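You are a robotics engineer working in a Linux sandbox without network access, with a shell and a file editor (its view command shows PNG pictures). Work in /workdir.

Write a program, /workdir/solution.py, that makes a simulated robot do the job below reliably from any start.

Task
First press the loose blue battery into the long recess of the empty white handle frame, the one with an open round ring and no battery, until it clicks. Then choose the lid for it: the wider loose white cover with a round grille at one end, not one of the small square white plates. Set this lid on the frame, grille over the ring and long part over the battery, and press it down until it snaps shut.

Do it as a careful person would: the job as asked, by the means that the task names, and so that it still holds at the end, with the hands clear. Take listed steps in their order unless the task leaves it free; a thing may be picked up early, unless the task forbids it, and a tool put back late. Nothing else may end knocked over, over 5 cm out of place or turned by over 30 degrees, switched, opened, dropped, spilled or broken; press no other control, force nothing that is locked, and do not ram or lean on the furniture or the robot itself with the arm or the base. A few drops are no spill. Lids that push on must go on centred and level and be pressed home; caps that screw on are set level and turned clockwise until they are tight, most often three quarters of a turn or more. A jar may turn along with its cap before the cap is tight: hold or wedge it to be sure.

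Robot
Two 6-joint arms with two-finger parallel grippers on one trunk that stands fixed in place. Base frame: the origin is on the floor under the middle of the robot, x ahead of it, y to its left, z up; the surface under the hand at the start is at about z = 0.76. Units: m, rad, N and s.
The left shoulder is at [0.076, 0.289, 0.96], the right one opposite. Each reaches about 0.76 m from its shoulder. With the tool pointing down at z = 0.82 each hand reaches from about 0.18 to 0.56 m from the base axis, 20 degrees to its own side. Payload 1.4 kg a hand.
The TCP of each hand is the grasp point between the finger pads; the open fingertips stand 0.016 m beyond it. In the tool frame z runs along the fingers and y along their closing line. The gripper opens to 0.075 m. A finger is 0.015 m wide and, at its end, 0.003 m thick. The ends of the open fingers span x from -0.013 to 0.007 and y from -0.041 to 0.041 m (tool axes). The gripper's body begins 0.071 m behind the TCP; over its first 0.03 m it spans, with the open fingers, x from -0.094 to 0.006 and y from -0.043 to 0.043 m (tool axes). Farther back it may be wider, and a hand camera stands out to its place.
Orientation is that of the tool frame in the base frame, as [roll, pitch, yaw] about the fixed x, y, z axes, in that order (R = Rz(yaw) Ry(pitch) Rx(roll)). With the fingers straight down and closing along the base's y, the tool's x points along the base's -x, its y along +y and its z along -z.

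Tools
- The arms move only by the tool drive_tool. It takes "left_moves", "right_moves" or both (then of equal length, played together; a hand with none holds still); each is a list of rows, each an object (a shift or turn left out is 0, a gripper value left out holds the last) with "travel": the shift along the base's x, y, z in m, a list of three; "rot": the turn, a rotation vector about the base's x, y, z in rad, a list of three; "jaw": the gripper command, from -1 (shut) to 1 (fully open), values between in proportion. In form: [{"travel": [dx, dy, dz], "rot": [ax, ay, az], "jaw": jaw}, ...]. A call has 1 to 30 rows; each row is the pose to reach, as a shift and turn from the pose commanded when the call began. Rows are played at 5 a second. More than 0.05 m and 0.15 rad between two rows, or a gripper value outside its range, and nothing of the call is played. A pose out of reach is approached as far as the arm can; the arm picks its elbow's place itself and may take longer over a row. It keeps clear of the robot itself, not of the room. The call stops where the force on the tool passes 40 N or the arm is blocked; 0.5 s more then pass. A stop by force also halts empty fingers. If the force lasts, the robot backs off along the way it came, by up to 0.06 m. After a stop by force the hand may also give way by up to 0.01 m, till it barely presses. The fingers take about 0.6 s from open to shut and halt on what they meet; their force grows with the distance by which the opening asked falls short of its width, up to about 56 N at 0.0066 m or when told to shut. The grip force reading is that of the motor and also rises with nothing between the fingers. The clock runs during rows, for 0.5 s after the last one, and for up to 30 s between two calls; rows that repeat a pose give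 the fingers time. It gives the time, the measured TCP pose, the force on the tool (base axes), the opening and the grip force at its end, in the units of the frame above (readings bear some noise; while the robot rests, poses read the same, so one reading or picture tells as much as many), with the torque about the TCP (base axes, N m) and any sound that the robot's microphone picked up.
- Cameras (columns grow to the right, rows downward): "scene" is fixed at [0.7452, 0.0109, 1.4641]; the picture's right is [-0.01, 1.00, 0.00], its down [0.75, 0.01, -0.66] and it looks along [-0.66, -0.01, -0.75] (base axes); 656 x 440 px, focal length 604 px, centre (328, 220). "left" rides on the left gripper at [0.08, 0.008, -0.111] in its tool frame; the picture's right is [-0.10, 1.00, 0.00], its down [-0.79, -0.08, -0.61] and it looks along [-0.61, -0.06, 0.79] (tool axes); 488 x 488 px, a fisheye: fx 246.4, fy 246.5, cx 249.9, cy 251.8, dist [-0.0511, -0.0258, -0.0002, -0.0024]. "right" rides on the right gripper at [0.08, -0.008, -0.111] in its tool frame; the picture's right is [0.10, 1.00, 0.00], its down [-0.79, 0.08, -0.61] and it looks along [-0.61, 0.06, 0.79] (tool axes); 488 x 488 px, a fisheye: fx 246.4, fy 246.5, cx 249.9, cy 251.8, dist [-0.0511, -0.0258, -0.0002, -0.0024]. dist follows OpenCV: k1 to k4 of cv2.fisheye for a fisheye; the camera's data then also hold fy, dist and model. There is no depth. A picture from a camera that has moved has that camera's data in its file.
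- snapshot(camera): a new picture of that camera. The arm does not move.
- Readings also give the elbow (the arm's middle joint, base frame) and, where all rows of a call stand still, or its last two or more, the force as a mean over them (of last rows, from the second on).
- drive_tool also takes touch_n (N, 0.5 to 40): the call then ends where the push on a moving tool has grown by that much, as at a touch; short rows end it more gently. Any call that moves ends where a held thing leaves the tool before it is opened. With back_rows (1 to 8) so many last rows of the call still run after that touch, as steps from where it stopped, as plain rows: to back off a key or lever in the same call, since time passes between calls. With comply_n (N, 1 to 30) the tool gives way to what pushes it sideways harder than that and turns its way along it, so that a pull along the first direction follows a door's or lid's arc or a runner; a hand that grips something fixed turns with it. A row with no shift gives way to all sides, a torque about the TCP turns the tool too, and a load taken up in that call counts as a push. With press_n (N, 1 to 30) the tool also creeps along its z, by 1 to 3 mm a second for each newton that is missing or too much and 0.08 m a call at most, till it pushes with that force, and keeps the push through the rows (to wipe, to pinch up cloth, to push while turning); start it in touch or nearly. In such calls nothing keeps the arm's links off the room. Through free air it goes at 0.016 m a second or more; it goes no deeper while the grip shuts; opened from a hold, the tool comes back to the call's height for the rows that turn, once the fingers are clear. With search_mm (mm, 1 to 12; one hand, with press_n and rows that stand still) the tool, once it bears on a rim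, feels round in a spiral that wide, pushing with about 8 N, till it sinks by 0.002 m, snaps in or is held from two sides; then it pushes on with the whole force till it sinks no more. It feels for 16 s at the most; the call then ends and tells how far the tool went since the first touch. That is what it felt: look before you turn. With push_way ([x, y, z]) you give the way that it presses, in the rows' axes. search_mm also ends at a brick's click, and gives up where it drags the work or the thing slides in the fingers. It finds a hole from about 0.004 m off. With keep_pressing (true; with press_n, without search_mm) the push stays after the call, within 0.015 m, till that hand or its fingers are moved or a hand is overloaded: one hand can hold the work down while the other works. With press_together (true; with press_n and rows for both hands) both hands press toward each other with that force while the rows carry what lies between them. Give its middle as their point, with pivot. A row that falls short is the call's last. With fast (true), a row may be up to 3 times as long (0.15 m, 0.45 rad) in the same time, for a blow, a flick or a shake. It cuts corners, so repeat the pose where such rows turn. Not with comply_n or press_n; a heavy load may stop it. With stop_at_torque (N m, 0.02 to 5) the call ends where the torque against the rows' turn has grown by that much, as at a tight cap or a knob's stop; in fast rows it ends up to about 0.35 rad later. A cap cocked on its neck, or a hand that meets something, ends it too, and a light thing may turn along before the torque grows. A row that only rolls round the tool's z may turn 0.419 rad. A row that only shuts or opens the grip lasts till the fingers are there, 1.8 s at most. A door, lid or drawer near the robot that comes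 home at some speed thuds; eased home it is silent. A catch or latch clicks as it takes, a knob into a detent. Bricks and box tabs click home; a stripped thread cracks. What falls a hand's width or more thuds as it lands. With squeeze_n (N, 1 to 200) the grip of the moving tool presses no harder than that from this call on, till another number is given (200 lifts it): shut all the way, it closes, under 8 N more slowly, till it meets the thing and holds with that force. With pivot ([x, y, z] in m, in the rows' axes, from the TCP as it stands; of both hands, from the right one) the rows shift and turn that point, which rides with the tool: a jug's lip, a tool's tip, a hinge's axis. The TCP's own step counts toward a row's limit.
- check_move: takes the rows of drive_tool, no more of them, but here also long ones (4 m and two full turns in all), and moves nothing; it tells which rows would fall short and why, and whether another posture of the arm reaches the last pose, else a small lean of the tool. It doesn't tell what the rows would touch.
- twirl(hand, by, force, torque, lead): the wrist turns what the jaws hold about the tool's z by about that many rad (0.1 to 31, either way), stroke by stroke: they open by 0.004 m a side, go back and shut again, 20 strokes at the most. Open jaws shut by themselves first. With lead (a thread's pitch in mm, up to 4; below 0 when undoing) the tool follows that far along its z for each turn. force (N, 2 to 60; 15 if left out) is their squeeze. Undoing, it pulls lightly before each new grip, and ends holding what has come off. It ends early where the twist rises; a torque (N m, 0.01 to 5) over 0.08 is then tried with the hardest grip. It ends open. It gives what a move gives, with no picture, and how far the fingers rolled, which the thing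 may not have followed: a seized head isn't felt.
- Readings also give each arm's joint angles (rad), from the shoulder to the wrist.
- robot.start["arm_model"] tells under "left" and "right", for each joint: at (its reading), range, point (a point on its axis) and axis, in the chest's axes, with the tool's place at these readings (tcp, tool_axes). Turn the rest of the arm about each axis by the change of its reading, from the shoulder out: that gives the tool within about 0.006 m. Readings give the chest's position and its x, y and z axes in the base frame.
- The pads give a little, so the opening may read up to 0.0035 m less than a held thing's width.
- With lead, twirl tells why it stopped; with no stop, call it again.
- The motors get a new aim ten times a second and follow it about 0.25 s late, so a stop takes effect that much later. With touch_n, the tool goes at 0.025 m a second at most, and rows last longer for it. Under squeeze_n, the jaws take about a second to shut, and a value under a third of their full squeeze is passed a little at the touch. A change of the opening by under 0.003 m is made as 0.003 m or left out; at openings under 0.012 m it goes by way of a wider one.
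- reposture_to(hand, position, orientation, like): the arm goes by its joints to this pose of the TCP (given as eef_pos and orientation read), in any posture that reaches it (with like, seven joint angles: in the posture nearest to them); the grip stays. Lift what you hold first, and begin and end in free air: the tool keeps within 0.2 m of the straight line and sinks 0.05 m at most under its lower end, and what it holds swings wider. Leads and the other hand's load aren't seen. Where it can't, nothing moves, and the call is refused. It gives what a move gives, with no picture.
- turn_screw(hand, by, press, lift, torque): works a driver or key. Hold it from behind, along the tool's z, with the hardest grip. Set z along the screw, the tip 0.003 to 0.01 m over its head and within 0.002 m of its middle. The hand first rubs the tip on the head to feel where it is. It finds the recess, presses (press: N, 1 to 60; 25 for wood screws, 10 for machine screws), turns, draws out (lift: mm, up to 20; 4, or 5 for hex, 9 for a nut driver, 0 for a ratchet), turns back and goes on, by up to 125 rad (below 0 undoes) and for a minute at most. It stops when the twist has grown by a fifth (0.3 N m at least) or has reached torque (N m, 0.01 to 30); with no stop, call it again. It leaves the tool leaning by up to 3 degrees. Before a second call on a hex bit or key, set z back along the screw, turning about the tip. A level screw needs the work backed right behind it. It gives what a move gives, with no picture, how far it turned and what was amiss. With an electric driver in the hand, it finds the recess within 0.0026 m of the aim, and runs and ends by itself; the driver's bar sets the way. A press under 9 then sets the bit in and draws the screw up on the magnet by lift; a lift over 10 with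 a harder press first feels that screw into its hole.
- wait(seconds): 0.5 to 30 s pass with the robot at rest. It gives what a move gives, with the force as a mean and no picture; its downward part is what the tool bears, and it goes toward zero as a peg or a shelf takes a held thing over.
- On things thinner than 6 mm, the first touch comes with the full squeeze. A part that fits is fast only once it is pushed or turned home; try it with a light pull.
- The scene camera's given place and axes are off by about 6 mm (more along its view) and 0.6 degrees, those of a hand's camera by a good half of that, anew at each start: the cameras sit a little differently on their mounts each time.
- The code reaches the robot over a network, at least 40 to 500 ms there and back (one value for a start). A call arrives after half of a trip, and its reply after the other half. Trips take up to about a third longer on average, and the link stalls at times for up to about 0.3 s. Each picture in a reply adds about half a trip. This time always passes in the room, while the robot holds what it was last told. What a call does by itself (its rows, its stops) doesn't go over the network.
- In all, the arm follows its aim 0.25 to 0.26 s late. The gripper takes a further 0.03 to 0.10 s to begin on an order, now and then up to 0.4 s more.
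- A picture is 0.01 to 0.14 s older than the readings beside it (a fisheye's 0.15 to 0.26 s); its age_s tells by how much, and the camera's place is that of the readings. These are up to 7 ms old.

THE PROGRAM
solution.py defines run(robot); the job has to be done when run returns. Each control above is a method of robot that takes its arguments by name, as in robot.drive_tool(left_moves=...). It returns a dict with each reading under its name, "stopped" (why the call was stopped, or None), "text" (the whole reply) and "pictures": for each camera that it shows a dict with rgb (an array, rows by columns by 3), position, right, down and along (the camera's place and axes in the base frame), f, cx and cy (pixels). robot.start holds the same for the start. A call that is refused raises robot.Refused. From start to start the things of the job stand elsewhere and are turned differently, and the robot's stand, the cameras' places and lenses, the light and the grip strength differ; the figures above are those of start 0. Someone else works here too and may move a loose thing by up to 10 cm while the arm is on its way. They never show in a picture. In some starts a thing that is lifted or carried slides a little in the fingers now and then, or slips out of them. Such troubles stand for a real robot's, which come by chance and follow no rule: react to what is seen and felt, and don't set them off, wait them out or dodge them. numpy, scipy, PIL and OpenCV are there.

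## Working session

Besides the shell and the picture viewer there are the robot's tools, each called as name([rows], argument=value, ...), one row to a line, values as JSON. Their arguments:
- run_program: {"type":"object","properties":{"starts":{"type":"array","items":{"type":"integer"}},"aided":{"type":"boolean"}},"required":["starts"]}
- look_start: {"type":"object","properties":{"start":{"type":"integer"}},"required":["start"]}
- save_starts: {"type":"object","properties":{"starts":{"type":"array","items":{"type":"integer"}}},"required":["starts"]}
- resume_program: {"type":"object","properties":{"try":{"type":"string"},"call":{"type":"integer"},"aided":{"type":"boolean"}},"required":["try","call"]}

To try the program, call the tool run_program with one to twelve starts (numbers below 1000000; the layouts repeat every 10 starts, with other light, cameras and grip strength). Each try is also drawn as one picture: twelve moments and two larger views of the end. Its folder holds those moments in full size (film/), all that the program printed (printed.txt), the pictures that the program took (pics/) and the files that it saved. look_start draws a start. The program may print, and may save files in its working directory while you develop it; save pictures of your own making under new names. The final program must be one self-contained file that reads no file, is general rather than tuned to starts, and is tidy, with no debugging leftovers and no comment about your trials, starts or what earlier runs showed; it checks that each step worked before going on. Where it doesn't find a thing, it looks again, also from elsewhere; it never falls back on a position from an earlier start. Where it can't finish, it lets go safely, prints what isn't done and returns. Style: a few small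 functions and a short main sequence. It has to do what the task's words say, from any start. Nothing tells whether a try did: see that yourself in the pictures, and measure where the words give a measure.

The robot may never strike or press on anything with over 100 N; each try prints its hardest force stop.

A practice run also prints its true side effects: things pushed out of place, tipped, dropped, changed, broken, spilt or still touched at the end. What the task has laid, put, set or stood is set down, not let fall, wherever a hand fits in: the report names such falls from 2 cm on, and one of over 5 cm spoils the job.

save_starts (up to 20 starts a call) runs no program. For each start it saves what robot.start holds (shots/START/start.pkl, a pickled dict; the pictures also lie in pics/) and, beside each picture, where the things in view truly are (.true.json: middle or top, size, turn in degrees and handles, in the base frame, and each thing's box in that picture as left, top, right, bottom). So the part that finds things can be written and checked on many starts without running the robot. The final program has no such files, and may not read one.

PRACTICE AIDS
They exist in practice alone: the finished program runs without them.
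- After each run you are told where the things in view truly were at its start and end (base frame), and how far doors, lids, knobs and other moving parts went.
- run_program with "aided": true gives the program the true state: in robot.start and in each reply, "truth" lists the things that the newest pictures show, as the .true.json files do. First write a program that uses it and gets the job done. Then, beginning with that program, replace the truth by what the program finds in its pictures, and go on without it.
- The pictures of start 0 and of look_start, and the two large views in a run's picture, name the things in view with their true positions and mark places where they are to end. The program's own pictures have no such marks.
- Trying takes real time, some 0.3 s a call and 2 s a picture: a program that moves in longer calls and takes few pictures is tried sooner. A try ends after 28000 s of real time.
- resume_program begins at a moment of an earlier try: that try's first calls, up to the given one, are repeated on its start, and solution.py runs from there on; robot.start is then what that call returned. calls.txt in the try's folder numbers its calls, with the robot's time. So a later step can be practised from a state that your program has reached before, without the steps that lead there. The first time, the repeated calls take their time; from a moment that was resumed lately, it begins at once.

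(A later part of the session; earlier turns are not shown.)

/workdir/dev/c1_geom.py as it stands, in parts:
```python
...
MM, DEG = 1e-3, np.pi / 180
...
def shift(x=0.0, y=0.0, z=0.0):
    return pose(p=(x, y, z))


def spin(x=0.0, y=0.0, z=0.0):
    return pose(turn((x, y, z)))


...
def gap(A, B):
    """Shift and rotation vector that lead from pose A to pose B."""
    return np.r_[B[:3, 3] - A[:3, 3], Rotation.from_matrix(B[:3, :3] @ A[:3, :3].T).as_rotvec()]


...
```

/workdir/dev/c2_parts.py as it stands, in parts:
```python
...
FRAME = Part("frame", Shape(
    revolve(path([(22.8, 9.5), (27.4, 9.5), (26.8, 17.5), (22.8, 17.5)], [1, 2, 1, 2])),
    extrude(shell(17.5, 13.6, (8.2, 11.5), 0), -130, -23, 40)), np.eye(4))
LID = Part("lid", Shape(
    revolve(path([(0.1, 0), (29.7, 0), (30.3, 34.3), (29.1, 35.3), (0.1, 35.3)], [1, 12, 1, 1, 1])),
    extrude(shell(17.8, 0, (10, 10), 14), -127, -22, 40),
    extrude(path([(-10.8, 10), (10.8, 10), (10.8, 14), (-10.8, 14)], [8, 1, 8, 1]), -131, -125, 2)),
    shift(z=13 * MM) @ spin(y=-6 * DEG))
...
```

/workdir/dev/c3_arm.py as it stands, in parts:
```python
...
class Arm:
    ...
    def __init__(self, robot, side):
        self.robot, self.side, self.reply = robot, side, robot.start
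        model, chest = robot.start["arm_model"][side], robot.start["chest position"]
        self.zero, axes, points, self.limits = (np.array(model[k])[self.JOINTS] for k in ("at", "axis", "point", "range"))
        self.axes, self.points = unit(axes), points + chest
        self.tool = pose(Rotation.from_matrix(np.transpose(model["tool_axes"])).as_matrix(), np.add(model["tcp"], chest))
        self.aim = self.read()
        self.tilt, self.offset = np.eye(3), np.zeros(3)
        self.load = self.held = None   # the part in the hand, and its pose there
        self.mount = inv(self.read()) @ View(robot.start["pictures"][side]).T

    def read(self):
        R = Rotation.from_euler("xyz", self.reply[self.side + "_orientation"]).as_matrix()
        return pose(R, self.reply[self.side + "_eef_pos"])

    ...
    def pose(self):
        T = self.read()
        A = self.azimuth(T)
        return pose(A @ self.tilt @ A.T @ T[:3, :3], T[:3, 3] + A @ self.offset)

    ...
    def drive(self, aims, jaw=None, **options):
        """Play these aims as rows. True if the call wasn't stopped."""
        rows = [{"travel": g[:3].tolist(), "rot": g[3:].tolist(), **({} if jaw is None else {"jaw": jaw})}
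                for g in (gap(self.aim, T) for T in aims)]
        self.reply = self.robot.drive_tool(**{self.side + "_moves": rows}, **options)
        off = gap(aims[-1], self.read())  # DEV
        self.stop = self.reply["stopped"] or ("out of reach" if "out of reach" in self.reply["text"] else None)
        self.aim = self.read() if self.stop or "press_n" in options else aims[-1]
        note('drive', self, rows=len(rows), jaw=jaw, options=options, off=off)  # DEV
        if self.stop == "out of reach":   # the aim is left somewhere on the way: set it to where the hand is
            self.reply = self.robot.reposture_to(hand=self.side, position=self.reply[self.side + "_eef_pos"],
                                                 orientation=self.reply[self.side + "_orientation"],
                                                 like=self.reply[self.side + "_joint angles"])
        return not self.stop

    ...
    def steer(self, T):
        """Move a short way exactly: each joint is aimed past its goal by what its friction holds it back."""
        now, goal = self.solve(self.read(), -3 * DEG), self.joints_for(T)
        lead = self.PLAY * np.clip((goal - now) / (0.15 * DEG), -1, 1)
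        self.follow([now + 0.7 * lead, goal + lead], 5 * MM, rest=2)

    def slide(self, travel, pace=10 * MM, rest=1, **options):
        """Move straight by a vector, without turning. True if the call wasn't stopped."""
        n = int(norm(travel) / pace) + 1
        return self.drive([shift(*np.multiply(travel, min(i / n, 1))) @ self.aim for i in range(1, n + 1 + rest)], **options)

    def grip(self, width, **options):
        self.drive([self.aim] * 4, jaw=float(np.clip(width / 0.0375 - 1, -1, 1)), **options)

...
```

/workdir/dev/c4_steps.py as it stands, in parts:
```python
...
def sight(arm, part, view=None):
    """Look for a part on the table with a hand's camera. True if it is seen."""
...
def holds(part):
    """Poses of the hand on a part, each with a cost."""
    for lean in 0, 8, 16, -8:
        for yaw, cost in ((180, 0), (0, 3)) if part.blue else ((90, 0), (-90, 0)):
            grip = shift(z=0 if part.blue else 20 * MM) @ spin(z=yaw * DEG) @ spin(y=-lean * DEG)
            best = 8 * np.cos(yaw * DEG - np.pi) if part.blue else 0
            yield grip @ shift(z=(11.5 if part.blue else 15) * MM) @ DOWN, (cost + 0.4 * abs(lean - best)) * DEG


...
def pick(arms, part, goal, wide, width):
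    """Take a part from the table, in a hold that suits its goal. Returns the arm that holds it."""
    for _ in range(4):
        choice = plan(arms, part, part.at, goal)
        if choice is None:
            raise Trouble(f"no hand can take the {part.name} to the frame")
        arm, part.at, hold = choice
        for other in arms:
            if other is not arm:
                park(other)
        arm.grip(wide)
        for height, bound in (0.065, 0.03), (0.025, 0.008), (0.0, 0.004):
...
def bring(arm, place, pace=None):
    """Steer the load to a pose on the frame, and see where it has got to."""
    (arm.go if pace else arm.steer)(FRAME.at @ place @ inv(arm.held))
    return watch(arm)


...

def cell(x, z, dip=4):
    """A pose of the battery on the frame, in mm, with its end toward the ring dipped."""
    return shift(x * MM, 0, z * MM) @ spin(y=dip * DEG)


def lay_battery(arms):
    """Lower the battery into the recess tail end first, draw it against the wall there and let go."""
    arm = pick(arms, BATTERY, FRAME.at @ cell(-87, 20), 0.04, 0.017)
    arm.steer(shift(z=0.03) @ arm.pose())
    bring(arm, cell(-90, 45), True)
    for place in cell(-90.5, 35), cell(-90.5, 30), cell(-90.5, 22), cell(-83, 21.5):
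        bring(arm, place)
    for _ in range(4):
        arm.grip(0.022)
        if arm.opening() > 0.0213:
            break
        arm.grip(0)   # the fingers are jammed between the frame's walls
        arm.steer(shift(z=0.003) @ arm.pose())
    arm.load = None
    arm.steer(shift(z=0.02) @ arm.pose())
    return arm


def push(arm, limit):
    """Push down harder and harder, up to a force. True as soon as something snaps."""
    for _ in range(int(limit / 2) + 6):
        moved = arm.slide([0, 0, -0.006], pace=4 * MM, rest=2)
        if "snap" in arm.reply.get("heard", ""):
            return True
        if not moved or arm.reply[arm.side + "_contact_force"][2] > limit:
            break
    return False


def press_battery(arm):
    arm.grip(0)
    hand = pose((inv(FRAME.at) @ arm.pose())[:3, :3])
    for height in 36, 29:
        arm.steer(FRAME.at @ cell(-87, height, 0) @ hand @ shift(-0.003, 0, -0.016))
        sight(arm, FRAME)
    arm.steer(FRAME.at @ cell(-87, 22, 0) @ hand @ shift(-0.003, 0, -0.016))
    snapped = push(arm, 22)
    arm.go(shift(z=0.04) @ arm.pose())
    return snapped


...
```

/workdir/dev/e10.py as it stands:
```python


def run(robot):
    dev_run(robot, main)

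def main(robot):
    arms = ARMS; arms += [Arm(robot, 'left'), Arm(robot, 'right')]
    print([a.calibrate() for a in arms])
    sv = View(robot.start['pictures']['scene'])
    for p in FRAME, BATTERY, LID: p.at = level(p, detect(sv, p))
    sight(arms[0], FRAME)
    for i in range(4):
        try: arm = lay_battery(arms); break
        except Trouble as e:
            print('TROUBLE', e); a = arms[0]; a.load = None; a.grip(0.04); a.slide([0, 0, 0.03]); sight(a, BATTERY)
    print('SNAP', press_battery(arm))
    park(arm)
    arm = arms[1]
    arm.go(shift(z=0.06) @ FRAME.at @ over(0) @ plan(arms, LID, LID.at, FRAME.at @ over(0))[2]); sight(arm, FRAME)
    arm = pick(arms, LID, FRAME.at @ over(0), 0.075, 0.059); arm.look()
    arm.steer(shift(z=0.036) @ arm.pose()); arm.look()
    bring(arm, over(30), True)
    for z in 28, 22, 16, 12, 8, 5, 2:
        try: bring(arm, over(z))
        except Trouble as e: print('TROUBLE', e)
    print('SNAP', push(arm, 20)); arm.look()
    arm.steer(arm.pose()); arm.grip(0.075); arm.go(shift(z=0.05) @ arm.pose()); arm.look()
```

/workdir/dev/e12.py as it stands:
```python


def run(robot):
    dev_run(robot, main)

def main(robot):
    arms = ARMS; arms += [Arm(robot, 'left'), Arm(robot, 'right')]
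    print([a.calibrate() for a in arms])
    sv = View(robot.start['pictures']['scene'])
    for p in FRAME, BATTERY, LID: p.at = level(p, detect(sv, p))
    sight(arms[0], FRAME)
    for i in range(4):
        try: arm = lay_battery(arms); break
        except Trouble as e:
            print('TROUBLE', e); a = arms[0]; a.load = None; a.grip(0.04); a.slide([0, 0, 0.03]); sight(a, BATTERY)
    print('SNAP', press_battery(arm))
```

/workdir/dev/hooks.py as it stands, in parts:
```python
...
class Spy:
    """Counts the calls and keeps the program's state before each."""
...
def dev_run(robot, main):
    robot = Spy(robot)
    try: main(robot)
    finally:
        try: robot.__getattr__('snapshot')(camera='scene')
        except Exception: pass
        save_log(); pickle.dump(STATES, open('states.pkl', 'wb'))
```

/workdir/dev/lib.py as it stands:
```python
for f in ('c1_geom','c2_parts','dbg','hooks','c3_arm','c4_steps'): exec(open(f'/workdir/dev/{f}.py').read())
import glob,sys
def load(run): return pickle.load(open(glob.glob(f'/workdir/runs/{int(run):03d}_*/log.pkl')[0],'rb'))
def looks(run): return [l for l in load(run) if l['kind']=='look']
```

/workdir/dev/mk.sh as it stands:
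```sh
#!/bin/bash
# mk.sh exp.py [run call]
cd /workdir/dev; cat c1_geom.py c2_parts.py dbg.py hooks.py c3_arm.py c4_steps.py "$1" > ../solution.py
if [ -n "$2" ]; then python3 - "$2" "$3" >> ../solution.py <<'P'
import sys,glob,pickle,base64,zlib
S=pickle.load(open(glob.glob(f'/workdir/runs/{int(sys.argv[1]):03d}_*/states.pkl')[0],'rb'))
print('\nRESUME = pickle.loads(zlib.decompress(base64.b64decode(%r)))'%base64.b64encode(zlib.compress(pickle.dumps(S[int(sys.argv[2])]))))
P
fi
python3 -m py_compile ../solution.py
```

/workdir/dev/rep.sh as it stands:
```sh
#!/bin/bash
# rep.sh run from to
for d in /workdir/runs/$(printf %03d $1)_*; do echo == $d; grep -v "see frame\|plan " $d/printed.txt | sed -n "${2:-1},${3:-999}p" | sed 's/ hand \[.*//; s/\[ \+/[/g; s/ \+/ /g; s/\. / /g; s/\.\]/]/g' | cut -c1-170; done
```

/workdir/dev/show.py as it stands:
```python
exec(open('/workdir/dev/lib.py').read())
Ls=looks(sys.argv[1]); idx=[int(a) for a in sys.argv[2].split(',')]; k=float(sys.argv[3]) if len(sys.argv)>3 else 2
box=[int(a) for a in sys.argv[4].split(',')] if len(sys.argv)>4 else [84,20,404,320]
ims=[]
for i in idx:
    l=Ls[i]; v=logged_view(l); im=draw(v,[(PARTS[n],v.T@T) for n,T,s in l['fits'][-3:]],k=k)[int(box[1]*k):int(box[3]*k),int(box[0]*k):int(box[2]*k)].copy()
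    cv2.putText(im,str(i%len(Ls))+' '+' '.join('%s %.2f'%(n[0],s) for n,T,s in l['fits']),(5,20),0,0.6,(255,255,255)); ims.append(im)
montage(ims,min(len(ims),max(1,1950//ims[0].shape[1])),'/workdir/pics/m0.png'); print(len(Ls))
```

```bash
cd /workdir; for s in 13 14 10; do grep -v "see frame\|plan " runs/019_start$s/printed.txt | grep -B1 -A1 rel | grep -v '^--' | sed 's/ hand \[.*//; s/\[ \+/[/g; s/ \+/ /g; s/\. / /g; s/\.\]/]/g' ; echo; done
sed -i 's/Ls=looks(sys.argv\[1\])/Ls=looks(sys.argv[1])/' dev/show.py
python3 - <<'E'
s=open('/workdir/dev/lib.py').read()
s=s.replace("def load(run): return pickle.load(open(glob.glob(f'/workdir/runs/{int(run):03d}_*/log.pkl')[0],'rb'))","def folder(run):\n    a=str(run).split(':'); return glob.glob(f'/workdir/runs/{int(a[0]):03d}_'+('start'+a[1] if a[1:] else '*'))[0]\ndef load(run): return pickle.load(open(folder(run)+'/log.pkl','rb'))")
open('/workdir/dev/lib.py','w').write(s)
s=open('/workdir/dev/mk.sh').read()
s=s.replace("glob.glob(f'/workdir/runs/{int(sys.argv[1]):03d}_*/states.pkl')[0]","glob.glob(f'/workdir/runs/{int(a[0]):03d}_'+('start'+a[1] if a[1:] else '*')+'/states.pkl')[0]").replace("S=pickle","a=sys.argv[1].split(':')\nS=pickle")
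open('/workdir/dev/mk.sh','w').write(s)
E
python3 dev/show.py 19:13 11,12,13 4 170,60,330,310; cp pics/m0.png pics/m1.png; python3 dev/show.py 19:10 10,11,12 4 170,110,330,360; python3 -c "
import cv2,numpy as np
cv2.imwrite('/workdir/pics/m0.png',np.vstack([cv2.imread('/workdir/pics/m1.png')[200:900],cv2.imread('/workdir/pics/m0.png')[:800]]))"
```

```text
 19 t 29.7 l p[391 -6 819] off[-1 3 2] F[-5 5 0] w16.9 F[318 3] 180 b[-71.5 7 44 ] y0 t6 z32
 rel [-73.3 7.2 42.8 mm | -0.0 7.4 1.5 deg]
 21 t 32.5 l p[409 0 804] off[0 -0 1] F[-5 4 -1] w16.9 F[318 3] 180 b[-88.5 1 34 ] y-1 t3 z23
 rel [-89.8 1.9 31.7 mm | -0.3 3.4 -0.9 deg]
 23 t 34.0 l p[408 5 799] off[-3 1 -8] F[5 -4 -1] w16.9 F[318 3] 180 b[-88.5 -3 27 ] y0 t3 z16
 rel [-88.8 -2.3 26.6 mm | -1.3 3.1 -0.1 deg]
 25 t 36.0 l p[408 3 793] off[-2 1 -5] F[4 -4 -0] w16.9 F[318 3] 180 b[-87.5 -2 22 ] y0 t4 z11
 rel [-88.5 -1.2 22.4 mm | 0.2 3.4 -0.1 deg]
 27 t 37.8 l p[406 1 793] off[3 0 -4] F[5 -3 0] w16.9 F[318 3] 180 b[-87.5 -2 21 ] y0 t5 z9
 rel [-87.9 -1.3 21.7 mm | 0.2 4.7 0.5 deg]
 29 t 39.8 l p[405 2 793] off[2 1 -4] F[5 -4 -0] w22.0 F[318 3] 180 b[-86.5 -1 18 ] y1 t12 z3

 14 t 26.6 l p[293 44 815] off[-1 3 -1] F[-2 2 1] w17.3 F[204 55] 173 b[-89.1 -5.6 41 ] y0 t4 z30
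 rel [-91.5 -6.0 37.9 mm | 0.0 5.0 -0.1 deg]
 16 t 29.4 l p[291 41 804] off[2 4 -0] F[-2 3 -1] w17.3 F[204 55] 173 b[-87.4 -3.4 35 ] y0 t4 z24
 rel [-89.5 -3.5 33.1 mm | -1.2 4.1 0.3 deg]
 18 t 32.4 l p[291 40 798] off[1 -0 2] F[-0 0 1] w17.3 F[204 55] 173 b[-87.6 -1.4 29 ] y0 t3 z19
 rel [-88.1 -1.5 28.7 mm | -1.5 3.2 0.1 deg]
 20 t 35.1 l p[291 39 793] off[0 -2 5] F[1 -1 4] w17.3 F[204 55] 173 b[-87.7 -0.4 23 ] y-1 t3 z12
 rel [-87.9 -1.0 22.7 mm | 0.1 2.5 -0.2 deg]
 22 t 38.1 l p[290 37 793] off[3 -0 -2] F[3 -2 -0] w17.3 F[204 55] 173 b[-86.7 -0.3 22 ] y0 t4 z10
 rel [-86.5 -0.5 22.4 mm | 0.5 4.4 0.2 deg]
 24 t 41.3 l p[289 38 791] off[2 0 -3] F[3 -2 -1] w22.3 F[204 55] 173 b[-86.7 -0.3 18 ] y0 t5 z6

 14 t 26.4 l p[303 -50 818] off[1 -1 2] F[-5 6 0] w17.2 F[388 -55] -13 b[-83.9 6.9 45 ] y-1 t4 z33
 rel [-84.1 7.4 42.8 mm | 0.1 3.8 -0.6 deg]
 16 t 29.1 l p[295 -56 806] off[3 -1 5] F[1 1 1] w17.2 F[388 -55] -13 b[-90.6 0.2 36 ] y0 t4 z25
 rel [-92.4 0.6 35.0 mm | -0.1 4.3 0.1 deg]
 18 t 31.7 l p[296 -55 800] off[-1 -0 3] F[-5 7 0] w17.2 F[388 -55] -13 b[-90.6 0.2 29 ] y0 t5 z18
 rel [-89.9 0.4 27.6 mm | 0.9 5.2 -0.2 deg]
 20 t 34.3 l p[296 -56 799] off[1 1 2] F[4 -4 1] w17.2 F[388 -55] -13 b[-90.6 0.2 28 ] y0 t3 z18
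 rel [-90.0 0.3 28.2 mm | 0.4 4.4 0.2 deg]
 22 t 37.1 l p[299 -56 798] off[-5 2 10] F[-2 2 4] w17.2 F[388 -55] -13 b[-89.1 -1.5 28 ] y0 t4 z17
 rel [-89.2 -0.9 27.5 mm | 0.3 4.4 -0.2 deg]
 24 t 39.5 l p[300 -57 794] off[-4 1 5] F[-3 3 2] w22.1 F[388 -55] -13 b[-86.4 0.1 19 ] y3 t12 z3

14
13
```

View /workdir/pics/m0.png

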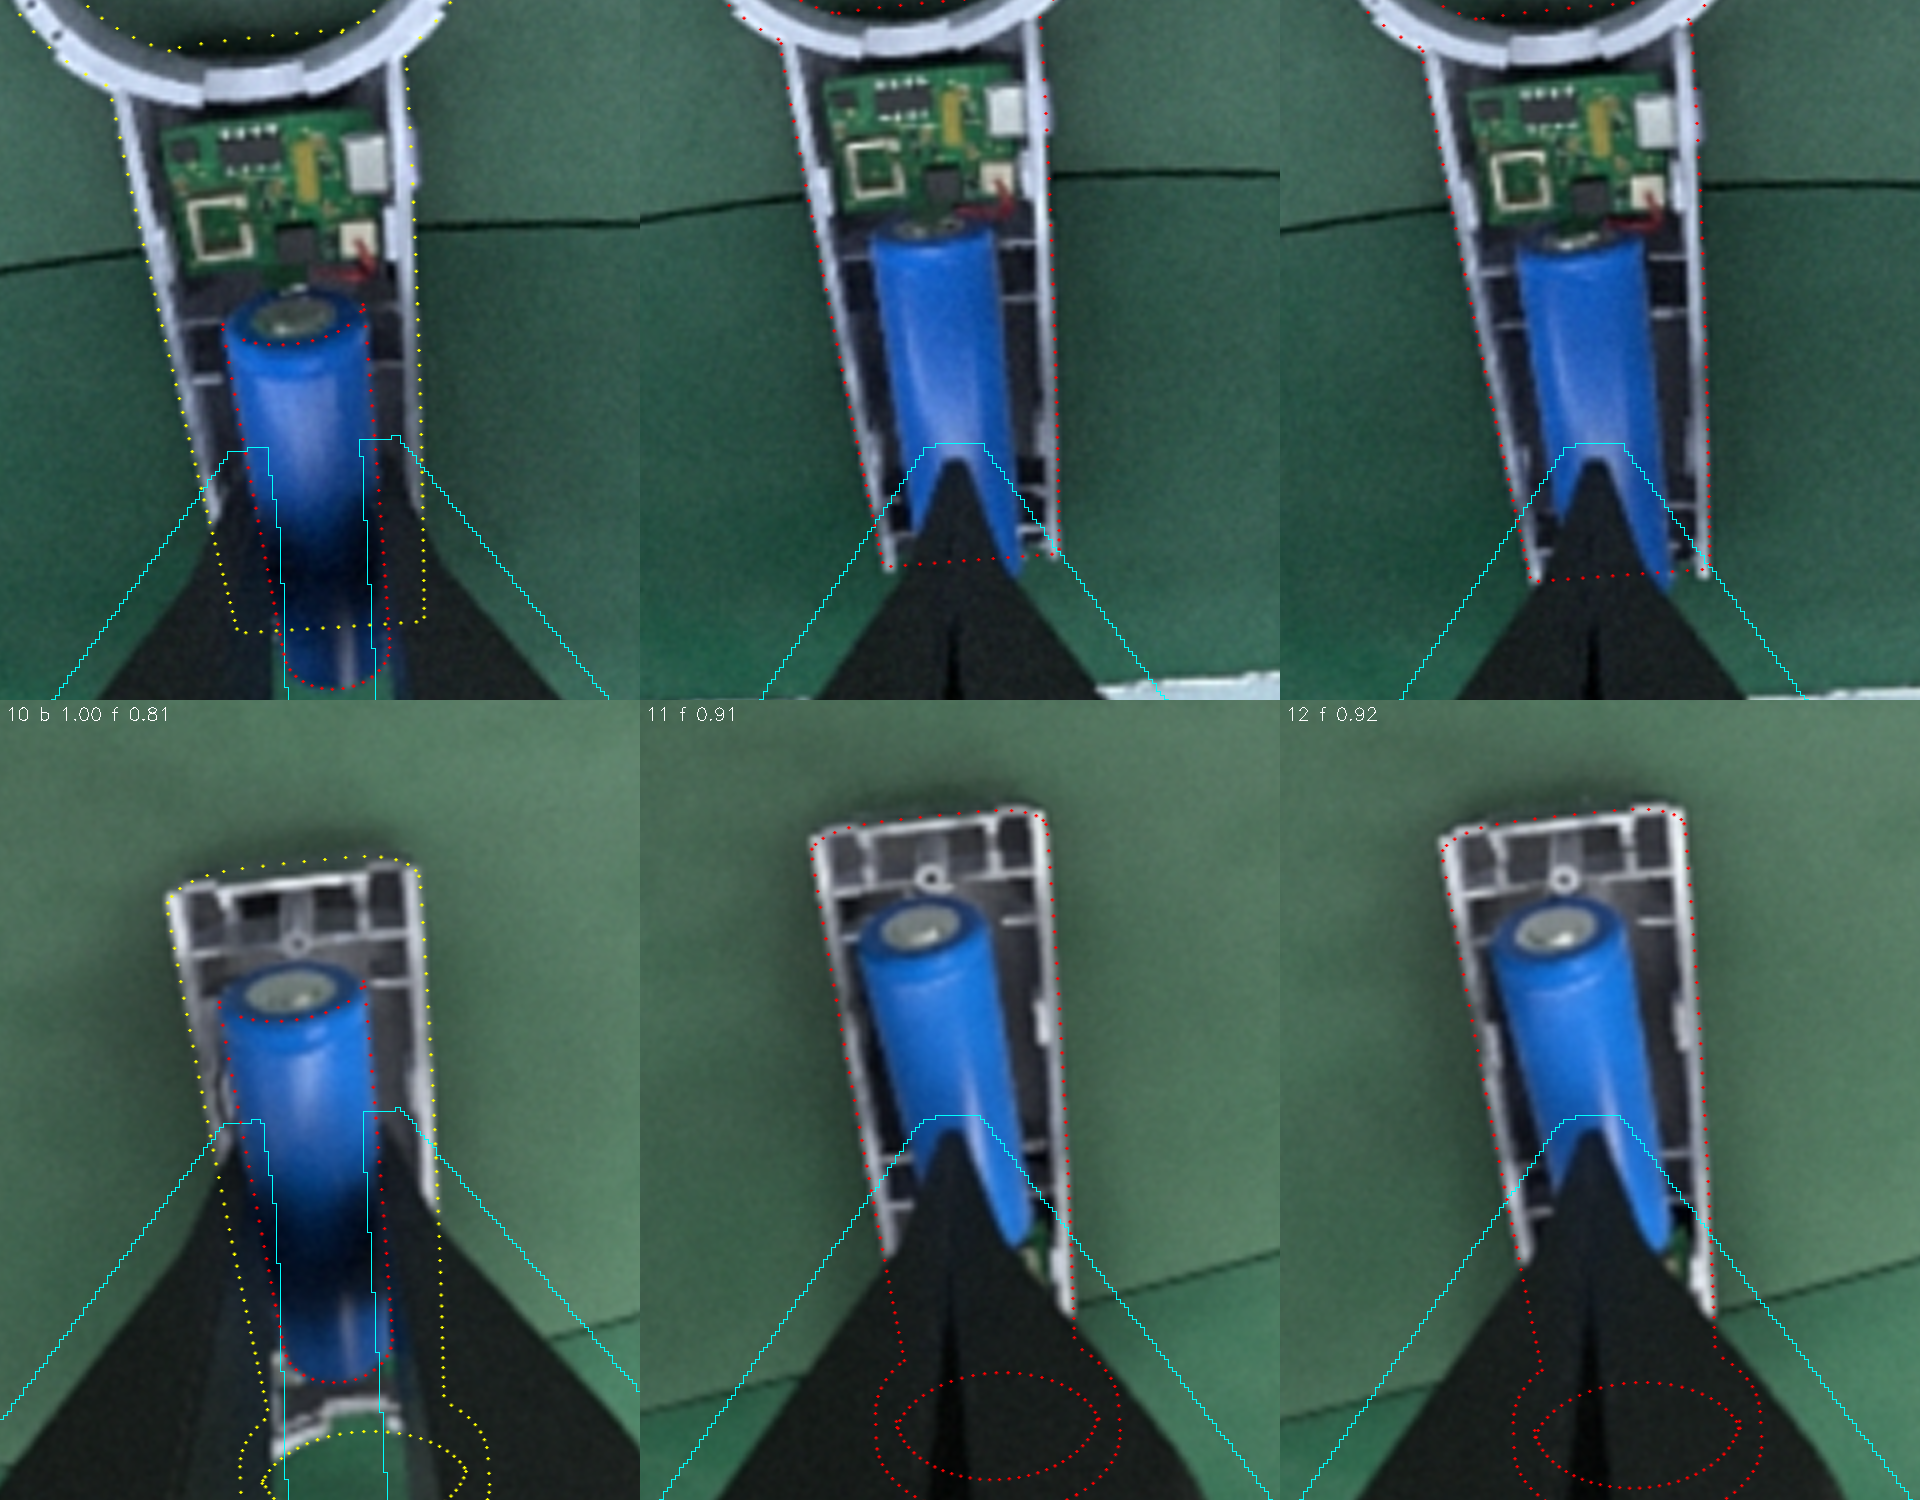

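```bash
cd /workdir; python3 - <<'E'
s=open('dev/c4_steps.py').read()
s=s.replace('def cell(x, z, dip=4):','def cell(x, z, dip=4.5):').replace("toward the ring dipped","toward the frame's tail dipped").replace("spin(y=dip * DEG)","spin(y=-dip * DEG)")
s=s.replace("(11.5 if part.blue else 15)","(12.5 if part.blue else 15)")
s=s.replace("best = 8 * np.cos","best = 4 * np.cos")
a=s.index("    bring(arm, cell(-90, 45), True)"); b=s.index("    for _ in range(4):\n        arm.grip(0.022)")
s=s[:a]+'''    bring(arm, cell(-82, 42), True)
    bring(arm, cell(-82, 33))
    for _ in range(3):
        off = gap(cell(-82, 28), bring(arm, cell(-82, 28)))
        if abs(off[0]) < 2.5 * MM and abs(off[1]) < 2 * MM:
            break
    bring(arm, cell(-82, 21))
    for x in -91, -93, -95:
        before = FRAME.at
        at = bring(arm, cell(x, 20.5))
        if at[0, 3] < -85.5 * MM and (inv(before) @ FRAME.at)[0, 3] < -1.5 * MM:
            break
    if at[2, 3] > 18.5 * MM:
        bring(arm, cell(-89, 17.5, 3))
'''+s[b:]
a=s.index("def press_battery"); b=s.index("    snapped = push(arm, 22)")
s=s[:a]+'''def press_battery(arm):
    arm.grip(0.010)
    hand = pose((inv(FRAME.at) @ arm.pose())[:3, :3])
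    for height in 33, 27:
        arm.steer(FRAME.at @ cell(-87, height, 0) @ hand @ shift(-0.003, 0, -0.016))
        sight(arm, FRAME)
    arm.steer(FRAME.at @ cell(-87, 20, 0) @ hand @ shift(-0.003, 0, -0.016))
'''+s[b:]
s=s.replace('''    for _ in range(int(limit / 2) + 6):
        moved = arm.slide([0, 0, -0.006], pace=4 * MM, rest=2)
        if "snap" in arm.reply.get("heard", ""):
            return True
        if not moved or arm.reply[arm.side + "_contact_force"][2] > limit:
            break
    return False''','''    for _ in range(int(limit / 2) + 6):
        if arm.snapped or arm.reply[arm.side + "_contact_force"][2] > limit:
            break
        if not arm.slide([0, 0, -0.006], pace=4 * MM, rest=2):
            break
    return arm.snapped''')
s=s.replace("    arm = pick(arms, LID","    arm = pick(arms, LID")
open('dev/c4_steps.py','w').write(s)
s=open('dev/c3_arm.py').read()
s=s.replace('''        self.aim = self.read() if self.stop''','''        self.snapped |= "snap" in self.reply.get("heard", "")
        self.aim = self.read() if self.stop''')
s=s.replace('''        self.mount = inv(self.read())''','''        self.snapped = False
        self.mount = inv(self.read())''')
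open('dev/c3_arm.py','w').write(s)
s=open('dev/e12.py').read()
s=s.replace("    print('SNAP', press_battery(arm))","    print('SNAP', press_battery(arm)); print('.' * 1500)")
open('dev/e12.py','w').write(s)
s=open('dev/hooks.py').read()
s=s.replace('''    robot = Spy(robot)
    try: main(robot)
    finally:''','''    robot = Spy(robot)
    import sys, traceback
    real = sys.stdout; sys.stdout = open('out.txt', 'w')
    try: main(robot)
    except Exception: traceback.print_exc(file=sys.stdout); traceback.print_exc(limit=-2, file=real)
    finally:
        sys.stdout.close(); sys.stdout = real
        print(''.join(l for l in open('out.txt') if l[0].isupper())[-600:])''')
open('dev/hooks.py','w').write(s)
E
sed -i "s/; print('.' \* 1500)//" dev/e12.py; sed -i 's/printed.txt/out.txt/' dev/rep.sh; bash dev/mk.sh e12.py
```

```text
(no output)
```

run_program(starts=[13,14,10,17], aided=true)

```text
start 13: the program ran to its end; ended at 59 s after 45 calls; force stops 0; side effects: none; picture: runs/020_start13/film.png
truly, at the start (base frame, m): handle frame middle [0.369, 0.003, 0.771], turned 90.0 degrees; rear shell middle [0.387, -0.2, 0.779], turned 90.0 degrees; battery cell middle [0.335, 0.17, 0.769], turned 90.0 degrees; screw tray middle [0.619, 0.028, 0.773], turned 94.0 degrees; screw tray middle [0.638, 0.115, 0.773], turned 96.0 degrees; driver bit middle [0.623, 0.315, 0.778], turned to 0.0 degrees (shut 0.0, open 360.0); vane wheel middle [0.438, 0.47, 0.783], turned to 0.0 degrees (shut 0.0, open 360.0); fan rotor middle [0.588, -0.422, 0.793], turned to 0.0 degrees (shut 0.0, open 360.0); motor housing middle [0.588, -0.422, 0.773], turned -135.0 degrees
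truly, at the end (base frame, m): handle frame middle [0.374, 0.003, 0.771], turned 90.0 degrees; battery cell middle [0.409, 0.003, 0.771], turned 89.0 degrees; screw tray middle [0.619, 0.028, 0.773], turned 94.0 degrees; rear shell middle [0.387, -0.2, 0.779], turned 90.0 degrees; screw tray middle [0.638, 0.115, 0.773], turned 96.0 degrees; motor plug middle [0.535, -0.379, 0.763], turned -130.0 degrees; motor lead middle [0.555, -0.392, 0.775]; fan rotor middle [0.588, -0.422, 0.793], turned to 0.0 degrees (shut 0.0, open 360.0); motor housing middle [0.588, -0.422, 0.773], turned -135.0 degrees; driver bit middle [0.623, 0.315, 0.778], turned to 0.0 degrees (shut 0.0, open 360.0)
truly, parts that move: driver bit turns from 0 (shut) to 360 (open) degrees: 0 at the start, 0 to 0 on the way, 0 at the end; vane wheel turns from 0 (shut) to 360 (open) degrees: 0 at the start, 0 to 0 on the way, 0 at the end; fan rotor turns from 0 (shut) to 360 (open) degrees: 0 at the start, 0 to 0 on the way, 0 at the end; driver lever turns from 0 (shut) to 7 (open) degrees: -0 at the start, -0 to -0 on the way, -0 at the end; fan button slides from 0 (shut) to 1 (open) mm: -0 at the start, -0 to -0 on the way, -0 at the end; fan rotor turns from 0 (shut) to 360 (open) degrees: 0 at the start, 0 to 0 on the way, 0 at the end; fan rotor turns from 0 (shut) to 360 (open) degrees: 0 at the start, 0 to 0 on the way, 0 at the end
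SNAP True

start 14: the program ran to its end; ended at 60 s after 39 calls; force stops 0; side effects: none; picture: runs/020_start14/film.png
truly, at the start (base frame, m): handle frame middle [0.255, 0.049, 0.771], turned 83.0 degrees; battery cell middle [0.335, 0.17, 0.769], turned 90.0 degrees; rear shell middle [0.387, -0.2, 0.779], turned 90.0 degrees; screw tray middle [0.619, 0.028, 0.773], turned 94.0 degrees; screw tray middle [0.638, 0.115, 0.773], turned 96.0 degrees; vane wheel middle [0.438, 0.47, 0.783], turned to 0.0 degrees (shut 0.0, open 360.0); motor lead middle [0.555, -0.392, 0.775]
truly, at the end (base frame, m): handle frame middle [0.26, 0.048, 0.771], turned 83.0 degrees; battery cell middle [0.295, 0.044, 0.773], turned 82.0 degrees; rear shell middle [0.387, -0.2, 0.779], turned 90.0 degrees; screw tray middle [0.619, 0.028, 0.773], turned 94.0 degrees; motor lead middle [0.555, -0.392, 0.775]; screw tray middle [0.638, 0.115, 0.773], turned 96.0 degrees; fan rotor middle [0.588, -0.422, 0.793], turned to 0.0 degrees (shut 0.0, open 360.0); motor housing middle [0.588, -0.422, 0.773], turned -135.0 degrees; driver bit middle [0.623, 0.315, 0.778], turned to 0.0 degrees (shut 0.0, open 360.0); vane wheel middle [0.438, 0.47, 0.783], turned to 0.0 degrees (shut 0.0, open 360.0)
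truly, parts that move: vane wheel turns from 0 (shut) to 360 (open) degrees: 0 at the start, 0 to 0 on the way, 0 at the end; fan rotor turns from 0 (shut) to 360 (open) degrees: 0 at the start, 0 to 0 on the way, 0 at the end; fan button slides from 0 (shut) to 1 (open) mm: -0 at the start, -0 to -0 on the way, -0 at the end; driver bit turns from 0 (shut) to 360 (open) degrees: 0 at the start, 0 to 0 on the way, 0 at the end
SNAP True

start 10: the program ran to its end; ended at 59 s after 37 calls; force stops 0; side effects: none; picture: runs/020_start10/film.png
truly, at the start (base frame, m): handle frame middle [0.338, -0.043, 0.771], turned -103.0 degrees; rear shell middle [0.387, -0.2, 0.779], turned 90.0 degrees; battery cell middle [0.335, 0.17, 0.769], turned 90.0 degrees; screw tray middle [0.619, 0.028, 0.773], turned 94.0 degrees; screw tray middle [0.638, 0.115, 0.773], turned 96.0 degrees; driver bit middle [0.623, 0.315, 0.778], turned to 0.0 degrees (shut 0.0, open 360.0); vane wheel middle [0.438, 0.47, 0.783], turned to 0.0 degrees (shut 0.0, open 360.0); fan rotor middle [0.588, -0.422, 0.793], turned to 0.0 degrees (shut 0.0, open 360.0); motor housing middle [0.588, -0.422, 0.773], turned -135.0 degrees
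truly, at the end (base frame, m): handle frame middle [0.335, -0.041, 0.771], turned -103.0 degrees; battery cell middle [0.3, -0.033, 0.771], turned 78.0 degrees; rear shell middle [0.387, -0.2, 0.779], turned 90.0 degrees; screw tray middle [0.619, 0.028, 0.773], turned 94.0 degrees; fan rotor middle [0.588, -0.422, 0.793], turned to 0.0 degrees (shut 0.0, open 360.0); screw tray middle [0.638, 0.115, 0.773], turned 96.0 degrees; motor housing middle [0.588, -0.422, 0.773], turned -135.0 degrees
truly, parts that move: driver bit turns from 0 (shut) to 360 (open) degrees: 0 at the start, 0 to 0 on the way, 0 at the end; vane wheel turns from 0 (shut) to 360 (open) degrees: 0 at the start, 0 to 0 on the way, 0 at the end; fan rotor turns from 0 (shut) to 360 (open) degrees: 0 at the start, 0 to 0 on the way, 0 at the end; fan rotor turns from 0 (shut) to 360 (open) degrees: 0 at the start, 0 to 0 on the way, 0 at the end; fan rotor turns from 0 (shut) to 360 (open) degrees: 0 at the start, 0 to 0 on the way, 0 at the end
SNAP True

start 17: the program ran to its end; ended at 58 s after 45 calls; force stops 0; side effects: none; picture: runs/020_start17/film.png
truly, at the start (base frame, m): handle frame middle [0.261, -0.029, 0.771], turned -165.0 degrees; rear shell middle [0.387, -0.25, 0.779], turned 90.0 degrees; battery cell middle [0.335, 0.12, 0.769], turned 90.0 degrees; screw tray middle [0.619, -0.022, 0.773], turned 94.0 degrees; fan rotor middle [0.588, -0.472, 0.793], turned to 0.0 degrees (shut 0.0, open 360.0); motor housing middle [0.588, -0.472, 0.773], turned -135.0 degrees; screw tray middle [0.638, 0.065, 0.773], turned 96.0 degrees; fan rotor middle [0.745, -0.173, 0.793], turned to 0.0 degrees (shut 0.0, open 360.0); motor housing middle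 [0.745, -0.173, 0.773], turned 142.0 degrees; vane wheel middle [0.438, 0.42, 0.783], turned to 0.0 degrees (shut 0.0, open 360.0)
truly, at the end (base frame, m): handle frame middle [0.255, -0.002, 0.771], turned -166.0 degrees; battery cell middle [0.246, 0.032, 0.772], turned 15.0 degrees; rear shell middle [0.387, -0.25, 0.779], turned 90.0 degrees; fan rotor middle [0.588, -0.472, 0.793], turned to 0.0 degrees (shut 0.0, open 360.0); screw tray middle [0.619, -0.022, 0.773], turned 94.0 degrees; motor housing middle [0.588, -0.472, 0.773], turned -135.0 degrees; screw tray middle [0.638, 0.065, 0.773], turned 96.0 degrees; driver bit middle [0.623, 0.265, 0.778], turned to 0.0 degrees (shut 0.0, open 360.0)
truly, parts that move: fan rotor turns from 0 (shut) to 360 (open) degrees: 0 at the start, 0 to 0 on the way, 0 at the end; fan rotor turns from 0 (shut) to 360 (open) degrees: 0 at the start, 0 to 0 on the way, 0 at the end; vane wheel turns from 0 (shut) to 360 (open) degrees: 0 at the start, 0 to 0 on the way, 0 at the end; fan rotor turns from 0 (shut) to 360 (open) degrees: 0 at the start, 0 to 0 on the way, 0 at the end; driver bit turns from 0 (shut) to 360 (open) degrees: 0 at the start, 0 to 0 on the way, 0 at the end; driver lever turns from 0 (shut) to 7 (open) degrees: -0 at the start, -0 to -0 on the way, -0 at the end
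SNAP True
```

```bash
cd /workdir; for s in 13 14 10 17; do echo == $s; grep -v "see frame\|plan " runs/020_start$s/out.txt | awk '/rel/{c++} c>=2' | sed 's/ hand \[\(.*\) mm.*/ h\1/; s/\[ \+/[/g; s/ \+/ /g; s/\. / /g; s/\.\]/]/g; s/ t [0-9.]* l p\[[^]]*\]//' | awk '/^ rel/{printf "%s", $0; next} {printf "\n%s", $0}' | cut -c1-190; echo; done
```

```text
== 13
 rel [-82.2 2.5 31.5 mm | -0.7 -4.4 -0.0 deg] h 2.3 -0.2 11.6
 23 off[-2 0 -6] F[4 -4 -1] w16.9 F[318 3] 180 b[-80.5 -1 27 ] y0 t5 z16 rel [-80.5 -0.5 27.2 mm | -0.5 -4.2 -0.2 deg] h 1.4 -0.3 10.9
 25 off[-2 0 4] F[-6 4 0] w16.9 F[318 3] 180 b[-79.5 -2 22 ] y0 t5 z10 rel [-81.0 -1.4 21.5 mm | -0.7 -4.9 0.6 deg] h 1.3 -0.2 10.8
 27 off[-3 -0 4] F[-6 4 1] w16.9 F[318 3] 180 b[-85.5 -1 21 ] y0 t6 z9 rel [-86.5 0.0 21.2 mm | -0.6 -4.8 0.1 deg] h 1.3 -0.1 10.7
 29 off[-2 -1 3] F[-5 4 2] w16.9 F[322 3] 180 b[-87.5 -0 19 ] y0 t6 z6 rel [-87.3 -0.1 19.1 mm | -0.2 -5.1 0.6 deg] h 1.3 -0.0 10.8
 31 off[-2 -0 -2] F[4 -4 0] w16.9 F[322 3] 180 b[-86.5 -0 19 ] y0 t5 z7 rel [-87.1 0.1 19.2 mm | -0.1 -4.5 0.2 deg] h 1.2 -0.1 10.8
 33 off[-2 -0 -2] F[5 -4 -0] w22.0 F[322 2] 180 b[-86.5 -1 19 ] y-1 t9 z7
 34 off[-2 2 -8] F[1 0 -2] w22.0 F[322 3] 180 b[-86.5 -0 19 ] y-1 t9 z7
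 35 off[-2 2 -8] F[1 -0 -1] w10.1 F[322 3] 180 b[-86.5 -0 19 ] y-1 t9 z7
 36 off[-0 -0 5] F[-4 4 0] w10.1 F[322 3] 180 b[-86.5 -0 19 ] y-1 t9 z7
 38 off[2 -3 9] F[-1 -0 2] w10.1 F[322 2] 180 b[-86.5 -1 18 ] y-1 t11 z6
 40 off[0 -2 8] F[5 -3 4] w10.1 F[322 2] 180 b[-86.5 -1 15 ] y-2 t13 z3
 41 off[0 -2 12] F[3 -2 4] w10.1 F[322 2] 180 b[-86.5 -1 13 ] y-2 t13 z1
 42 off[0 -2 17] F[-0 0 6] w10.1 F[322 2] 180 b[-86.5 -1 13 ] y-2 t13 z1
 43 off[0 -2 21] F[1 -0 7] w10.1 ['heard: snap'] F[322 2] 180 b[-86.5 -0 11 ] y-1 t13 z0
 44 off[-2 2 -7] F[-0 1 -2] w10.1 F[322 3] 180 b[-86.5 -0 11 ] y-1 t13 z0
SNAP True

== 14
 rel [-81.0 -2.2 33.5 mm | -0.9 -4.1 0.1 deg] h -1.2 -0.3 11.5
 18 off[0 0 1] F[-2 0 1] w17.3 F[204 55] 173 b[-80.6 -0.6 27 ] y-1 t6 z15 rel [-81.1 -0.4 25.4 mm | -0.7 -5.8 -0.4 deg] h -1.4 -0.3 11.1
 20 off[-1 0 -3] F[3 -3 -2] w17.3 F[204 55] 173 b[-80.5 -1.5 22 ] y0 t5 z10 rel [-81.8 -1.1 19.6 mm | 0.1 -5.4 -0.0 deg] h -1.3 -0.3 11.1
 22 off[-2 -1 1] F[-3 3 1] w17.3 F[205 55] 173 b[-87.7 -0.4 21 ] y0 t4 z10 rel [-88.3 -0.3 19.9 mm | -0.1 -3.9 -0.0 deg] h -1.3 -0.3 11.2
 24 off[-1 -1 2] F[-3 2 0] w17.3 F[209 55] 173 b[-86.7 -0.3 20 ] y0 t5 z9 rel [-88.4 -0.3 19.5 mm | -0.2 -5.0 0.1 deg] h -1.2 -0.3 11.4
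 26 off[-1 0 -1] F[4 -3 -0] w17.3 F[209 55] 173 b[-87.7 -0.4 20 ] y0 t4 z9 rel [-88.2 -0.5 19.2 mm | -0.1 -3.3 0.2 deg] h -1.2 -0.3 11.3
 28 off[-1 0 -1] F[2 -1 -0] w22.0 F[209 55] 173 b[-86.7 -0.3 19 ] y0 t3 z8
 29 off[-3 3 -7] F[-1 0 -2] w22.0 F[209 55] 173 b[-86.7 -0.3 19 ] y0 t3 z8
 30 off[-2 2 -5] F[-1 1 -2] w10.1 F[209 55] 173 b[-86.7 -0.3 19 ] y0 t3 z8
 31 off[1 1 1] F[-2 3 -1] w10.1 F[209 55] 173 b[-86.7 -0.3 19 ] y0 t3 z8
 33 off[4 -2 7] F[3 -1 2] w10.1 F[209 55] 173 b[-86.7 -0.3 18 ] y-1 t5 z7
 35 off[4 -2 12] F[-1 2 5] w10.1 F[209 55] 173 b[-86.7 -0.3 17 ] y-1 t7 z6
 36 off[4 -2 17] F[-2 2 9] w10.1 F[209 55] 173 b[-86.8 0.7 16 ] y-1 t8 z5
 37 off[4 -2 19] F[-1 1 9] w10.4 ['heard: snap'] F[209 54] 173 b[-86.7 -0.3 12 ] y-1 t8 z1
 38 off[-3 3 -6] F[-2 4 -3] w10.1 F[209 54] 173 b[-86.7 -0.3 13 ] y-1 t8 z1
SNAP True

== 10
 rel [-81.1 -1.6 34.5 mm | 0.2 -4.1 -0.4 deg] h -0.1 0.0 12.3
 18 off[-1 -0 -4] F[3 -3 -2] w17.2 F[388 -55] -13 b[-83.1 -1.1 29 ] y0 t6 z17 rel [-81.8 -1.1 27.4 mm | 0.3 -4.2 -0.1 deg] h 0.1 0.1 12.1
 20 off[-0 -2 1] F[1 -2 0] w17.2 F[388 -55] -13 b[-83.1 -1.1 23 ] y0 t6 z11 rel [-84.8 -1.1 22.1 mm | 0.1 -4.7 0.2 deg] h 0.3 0.1 11.6
 22 off[1 3 -5] F[4 -4 -1] w17.2 F[386 -54] -13 b[-86.7 1.1 20 ] y0 t6 z8 rel [-87.7 1.7 19.6 mm | 0.5 -3.3 0.3 deg] h 0.7 0.1 10.9
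 24 off[4 -0 6] F[-2 2 1] w17.2 F[385 -54] -13 b[-86.9 2.1 19 ] y0 t5 z7 rel [-86.3 1.8 17.8 mm | 1.3 -2.8 0.6 deg] h 0.7 0.0 10.9
 26 off[3 -1 6] F[-1 3 1] w22.1 F[385 -53] -13 b[-87.4 -0.1 19 ] y2 t5 z7
 27 off[-2 3 -8] F[1 -1 -2] w22.1 F[385 -53] -13 b[-87.4 -0.1 19 ] y2 t5 z7
 28 off[-1 2 -6] F[2 -3 -2] w9.9 F[385 -53] -13 b[-87.4 -0.1 19 ] y2 t5 z7
 29 off[1 0 3] F[-3 3 1] w9.9 F[385 -53] -13 b[-87.4 -0.1 19 ] y2 t5 z7
 31 off[1 -3 7] F[0 -1 2] w9.9 F[385 -53] -13 b[-87.4 -0.1 18 ] y2 t6 z7
 33 off[-0 -3 13] F[-0 0 4] w9.9 F[385 -53] -13 b[-87.4 -0.1 17 ] y2 t10 z6
 34 off[-0 -3 17] F[1 -1 7] w10.2 F[385 -53] -13 b[-87.4 -0.1 16 ] y1 t11 z5
 35 off[-0 -4 19] F[-0 0 6] w10.2 ['heard: snap'] F[385 -53] -13 b[-87.4 -0.1 11 ] y1 t10 z1
 36 off[-3 2 -9] F[-0 -0 -2] w9.9 F[385 -53] -13 b[-87.4 -0.1 11 ] y1 t10 z1
SNAP True

== 17
 rel [-82.5 -4.8 30.9 mm | 0.3 -3.0 -0.5 deg] h 1.1 0.5 12.8
 23 off[-2 2 -5] F[1 -3 -2] w17.2 F[274 -79] -75 b[-85.7 -0.2 30 ] y0 t6 z18 rel [-83.6 -0.3 26.5 mm | 0.2 -4.1 -0.3 deg] h 1.0 0.5 12.9
 25 off[0 -1 4] F[-0 0 1] w17.2 F[274 -79] -75 b[-86 -1.1 24 ] y0 t6 z11 rel [-84.0 -0.4 20.6 mm | -0.2 -4.2 0.6 deg] h 1.2 0.4 12.3
 27 off[-2 0 -5] F[2 -4 -2] w17.2 F[272 -73] -75 b[-87.6 0.4 21 ] y0 t6 z9 rel [-85.0 0.0 17.7 mm | 0.1 -4.1 -0.0 deg] h 1.1 0.4 12.5
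 29 off[-2 -0 -4] F[1 -4 -2] w17.2 F[270 -66] -75 b[-87.9 -0.6 22 ] y0 t6 z10 rel [-85.4 -0.5 19.5 mm | -0.2 -4.6 0.4 deg] h 1.3 0.3 12.1
 31 off[-1 0 -4] F[2 -4 -1] w17.2 F[267 -56] -76 b[-87.4 0.7 23 ] y1 t6 z10 rel [-85.5 1.1 20.1 mm | -0.2 -4.9 0.1 deg] h 1.3 0.3 11.9
 33 off[2 -0 2] F[-2 5 1] w17.2 F[267 -52] -75 b[-87.1 2.3 20 ] y0 t5 z8 rel [-84.9 2.1 16.3 mm | -0.0 -2.6 0.1 deg] h 1.2 0.2 12.4
 35 off[2 -1 2] F[-1 2 1] w22.2 F[267 -52] -76 b[-86.4 0.5 18 ] y1 t6 z7
 36 off[-2 3 -6] F[0 -0 -2] w22.2 F[267 -52] -76 b[-86.4 0.5 18 ] y1 t6 z7
 37 off[-1 3 -6] F[0 0 -2] w10.1 F[267 -52] -76 b[-86.4 0.5 18 ] y1 t6 z7
 38 off[2 0 -3] F[3 -4 -1] w10.1 F[267 -52] -76 b[-86.4 0.5 18 ] y1 t6 z7
 40 off[1 -2 5] F[-0 1 1] w10.1 F[267 -52] -76 b[-86.4 0.5 18 ] y1 t4 z7
 42 off[2 -3 11] F[-2 2 6] w10.1 F[267 -52] -76 b[-86.7 -0.5 17 ] y1 t6 z6
 43 off[2 -3 11] F[-1 0 6] w10.1 ['heard: snap'] F[267 -52] -76 b[-86.7 -0.5 12 ] y1 t6 z1
 44 off[-1 2 -5] F[0 0 -2] w10.1 F[267 -52] -76 b[-86.7 -0.5 12 ] y1 t6 z1
SNAP True
```

```bash
cd /workdir; python3 - <<'E'
s=open('dev/c4_steps.py').read()
a=s.index("    bring(arm, cell(-82, 21))"); b=s.index("    for _ in range(4):\n        arm.grip(0.022)")
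s=s[:a]+'''    at = bring(arm, cell(-82, 21))
    for _ in range(3):
        before, x = FRAME.at, at[0, 3]
        at = bring(arm, cell(-90.5, 20))
        dragged = (inv(before) @ FRAME.at)[0, 3] < -1.5 * MM
        if dragged and (at[0, 3] < -86 * MM or abs(at[0, 3] - x) < MM):
            break
    if at[2, 3] > 18.5 * MM:
        bring(arm, cell(at[0, 3] / MM - 1, 17.5, 3))
'''+s[b:]
s=s.replace('''    snapped = push(arm, 22)
''','''    snapped = push(arm, 22)
    arm.slide([0, 0, -0.008], pace=4 * MM, rest=2)
''')
open('dev/c4_steps.py','w').write(s)
E
bash dev/mk.sh e10.py
cat > dev/rep.sh <<'E'
#!/bin/bash
# rep.sh run[:start] firstcall
IFS=: read r s <<< "$1"; for d in /workdir/runs/$(printf %03d $r)_start${s:-*}*; do echo == $d
grep -v "see frame\|plan " $d/out.txt | awk -v n=${2:-0} -v m=${3:-999} '$2 ~ /^t/ {on = ($1+0 >= n && $1+0 <= m)} on' | sed 's/ hand \[\(.*\) deg.*/ h\1/; s/\[ \+/[/g; s/ \+/ /g; s/\. / /g; s/\.\]/]/g; s/ t \?[0-9.]* [lr] p\[[^]]*\]//; s/ mm//g; s/ deg//g' | sed "${NOB:+s/ b\[.*z[-0-9]*//}" | awk '/^ rel/{printf "%s", $0; next} {printf "\n%s", $0}' | cut -c1-200; echo; done
E
```

```text
(no output)
```

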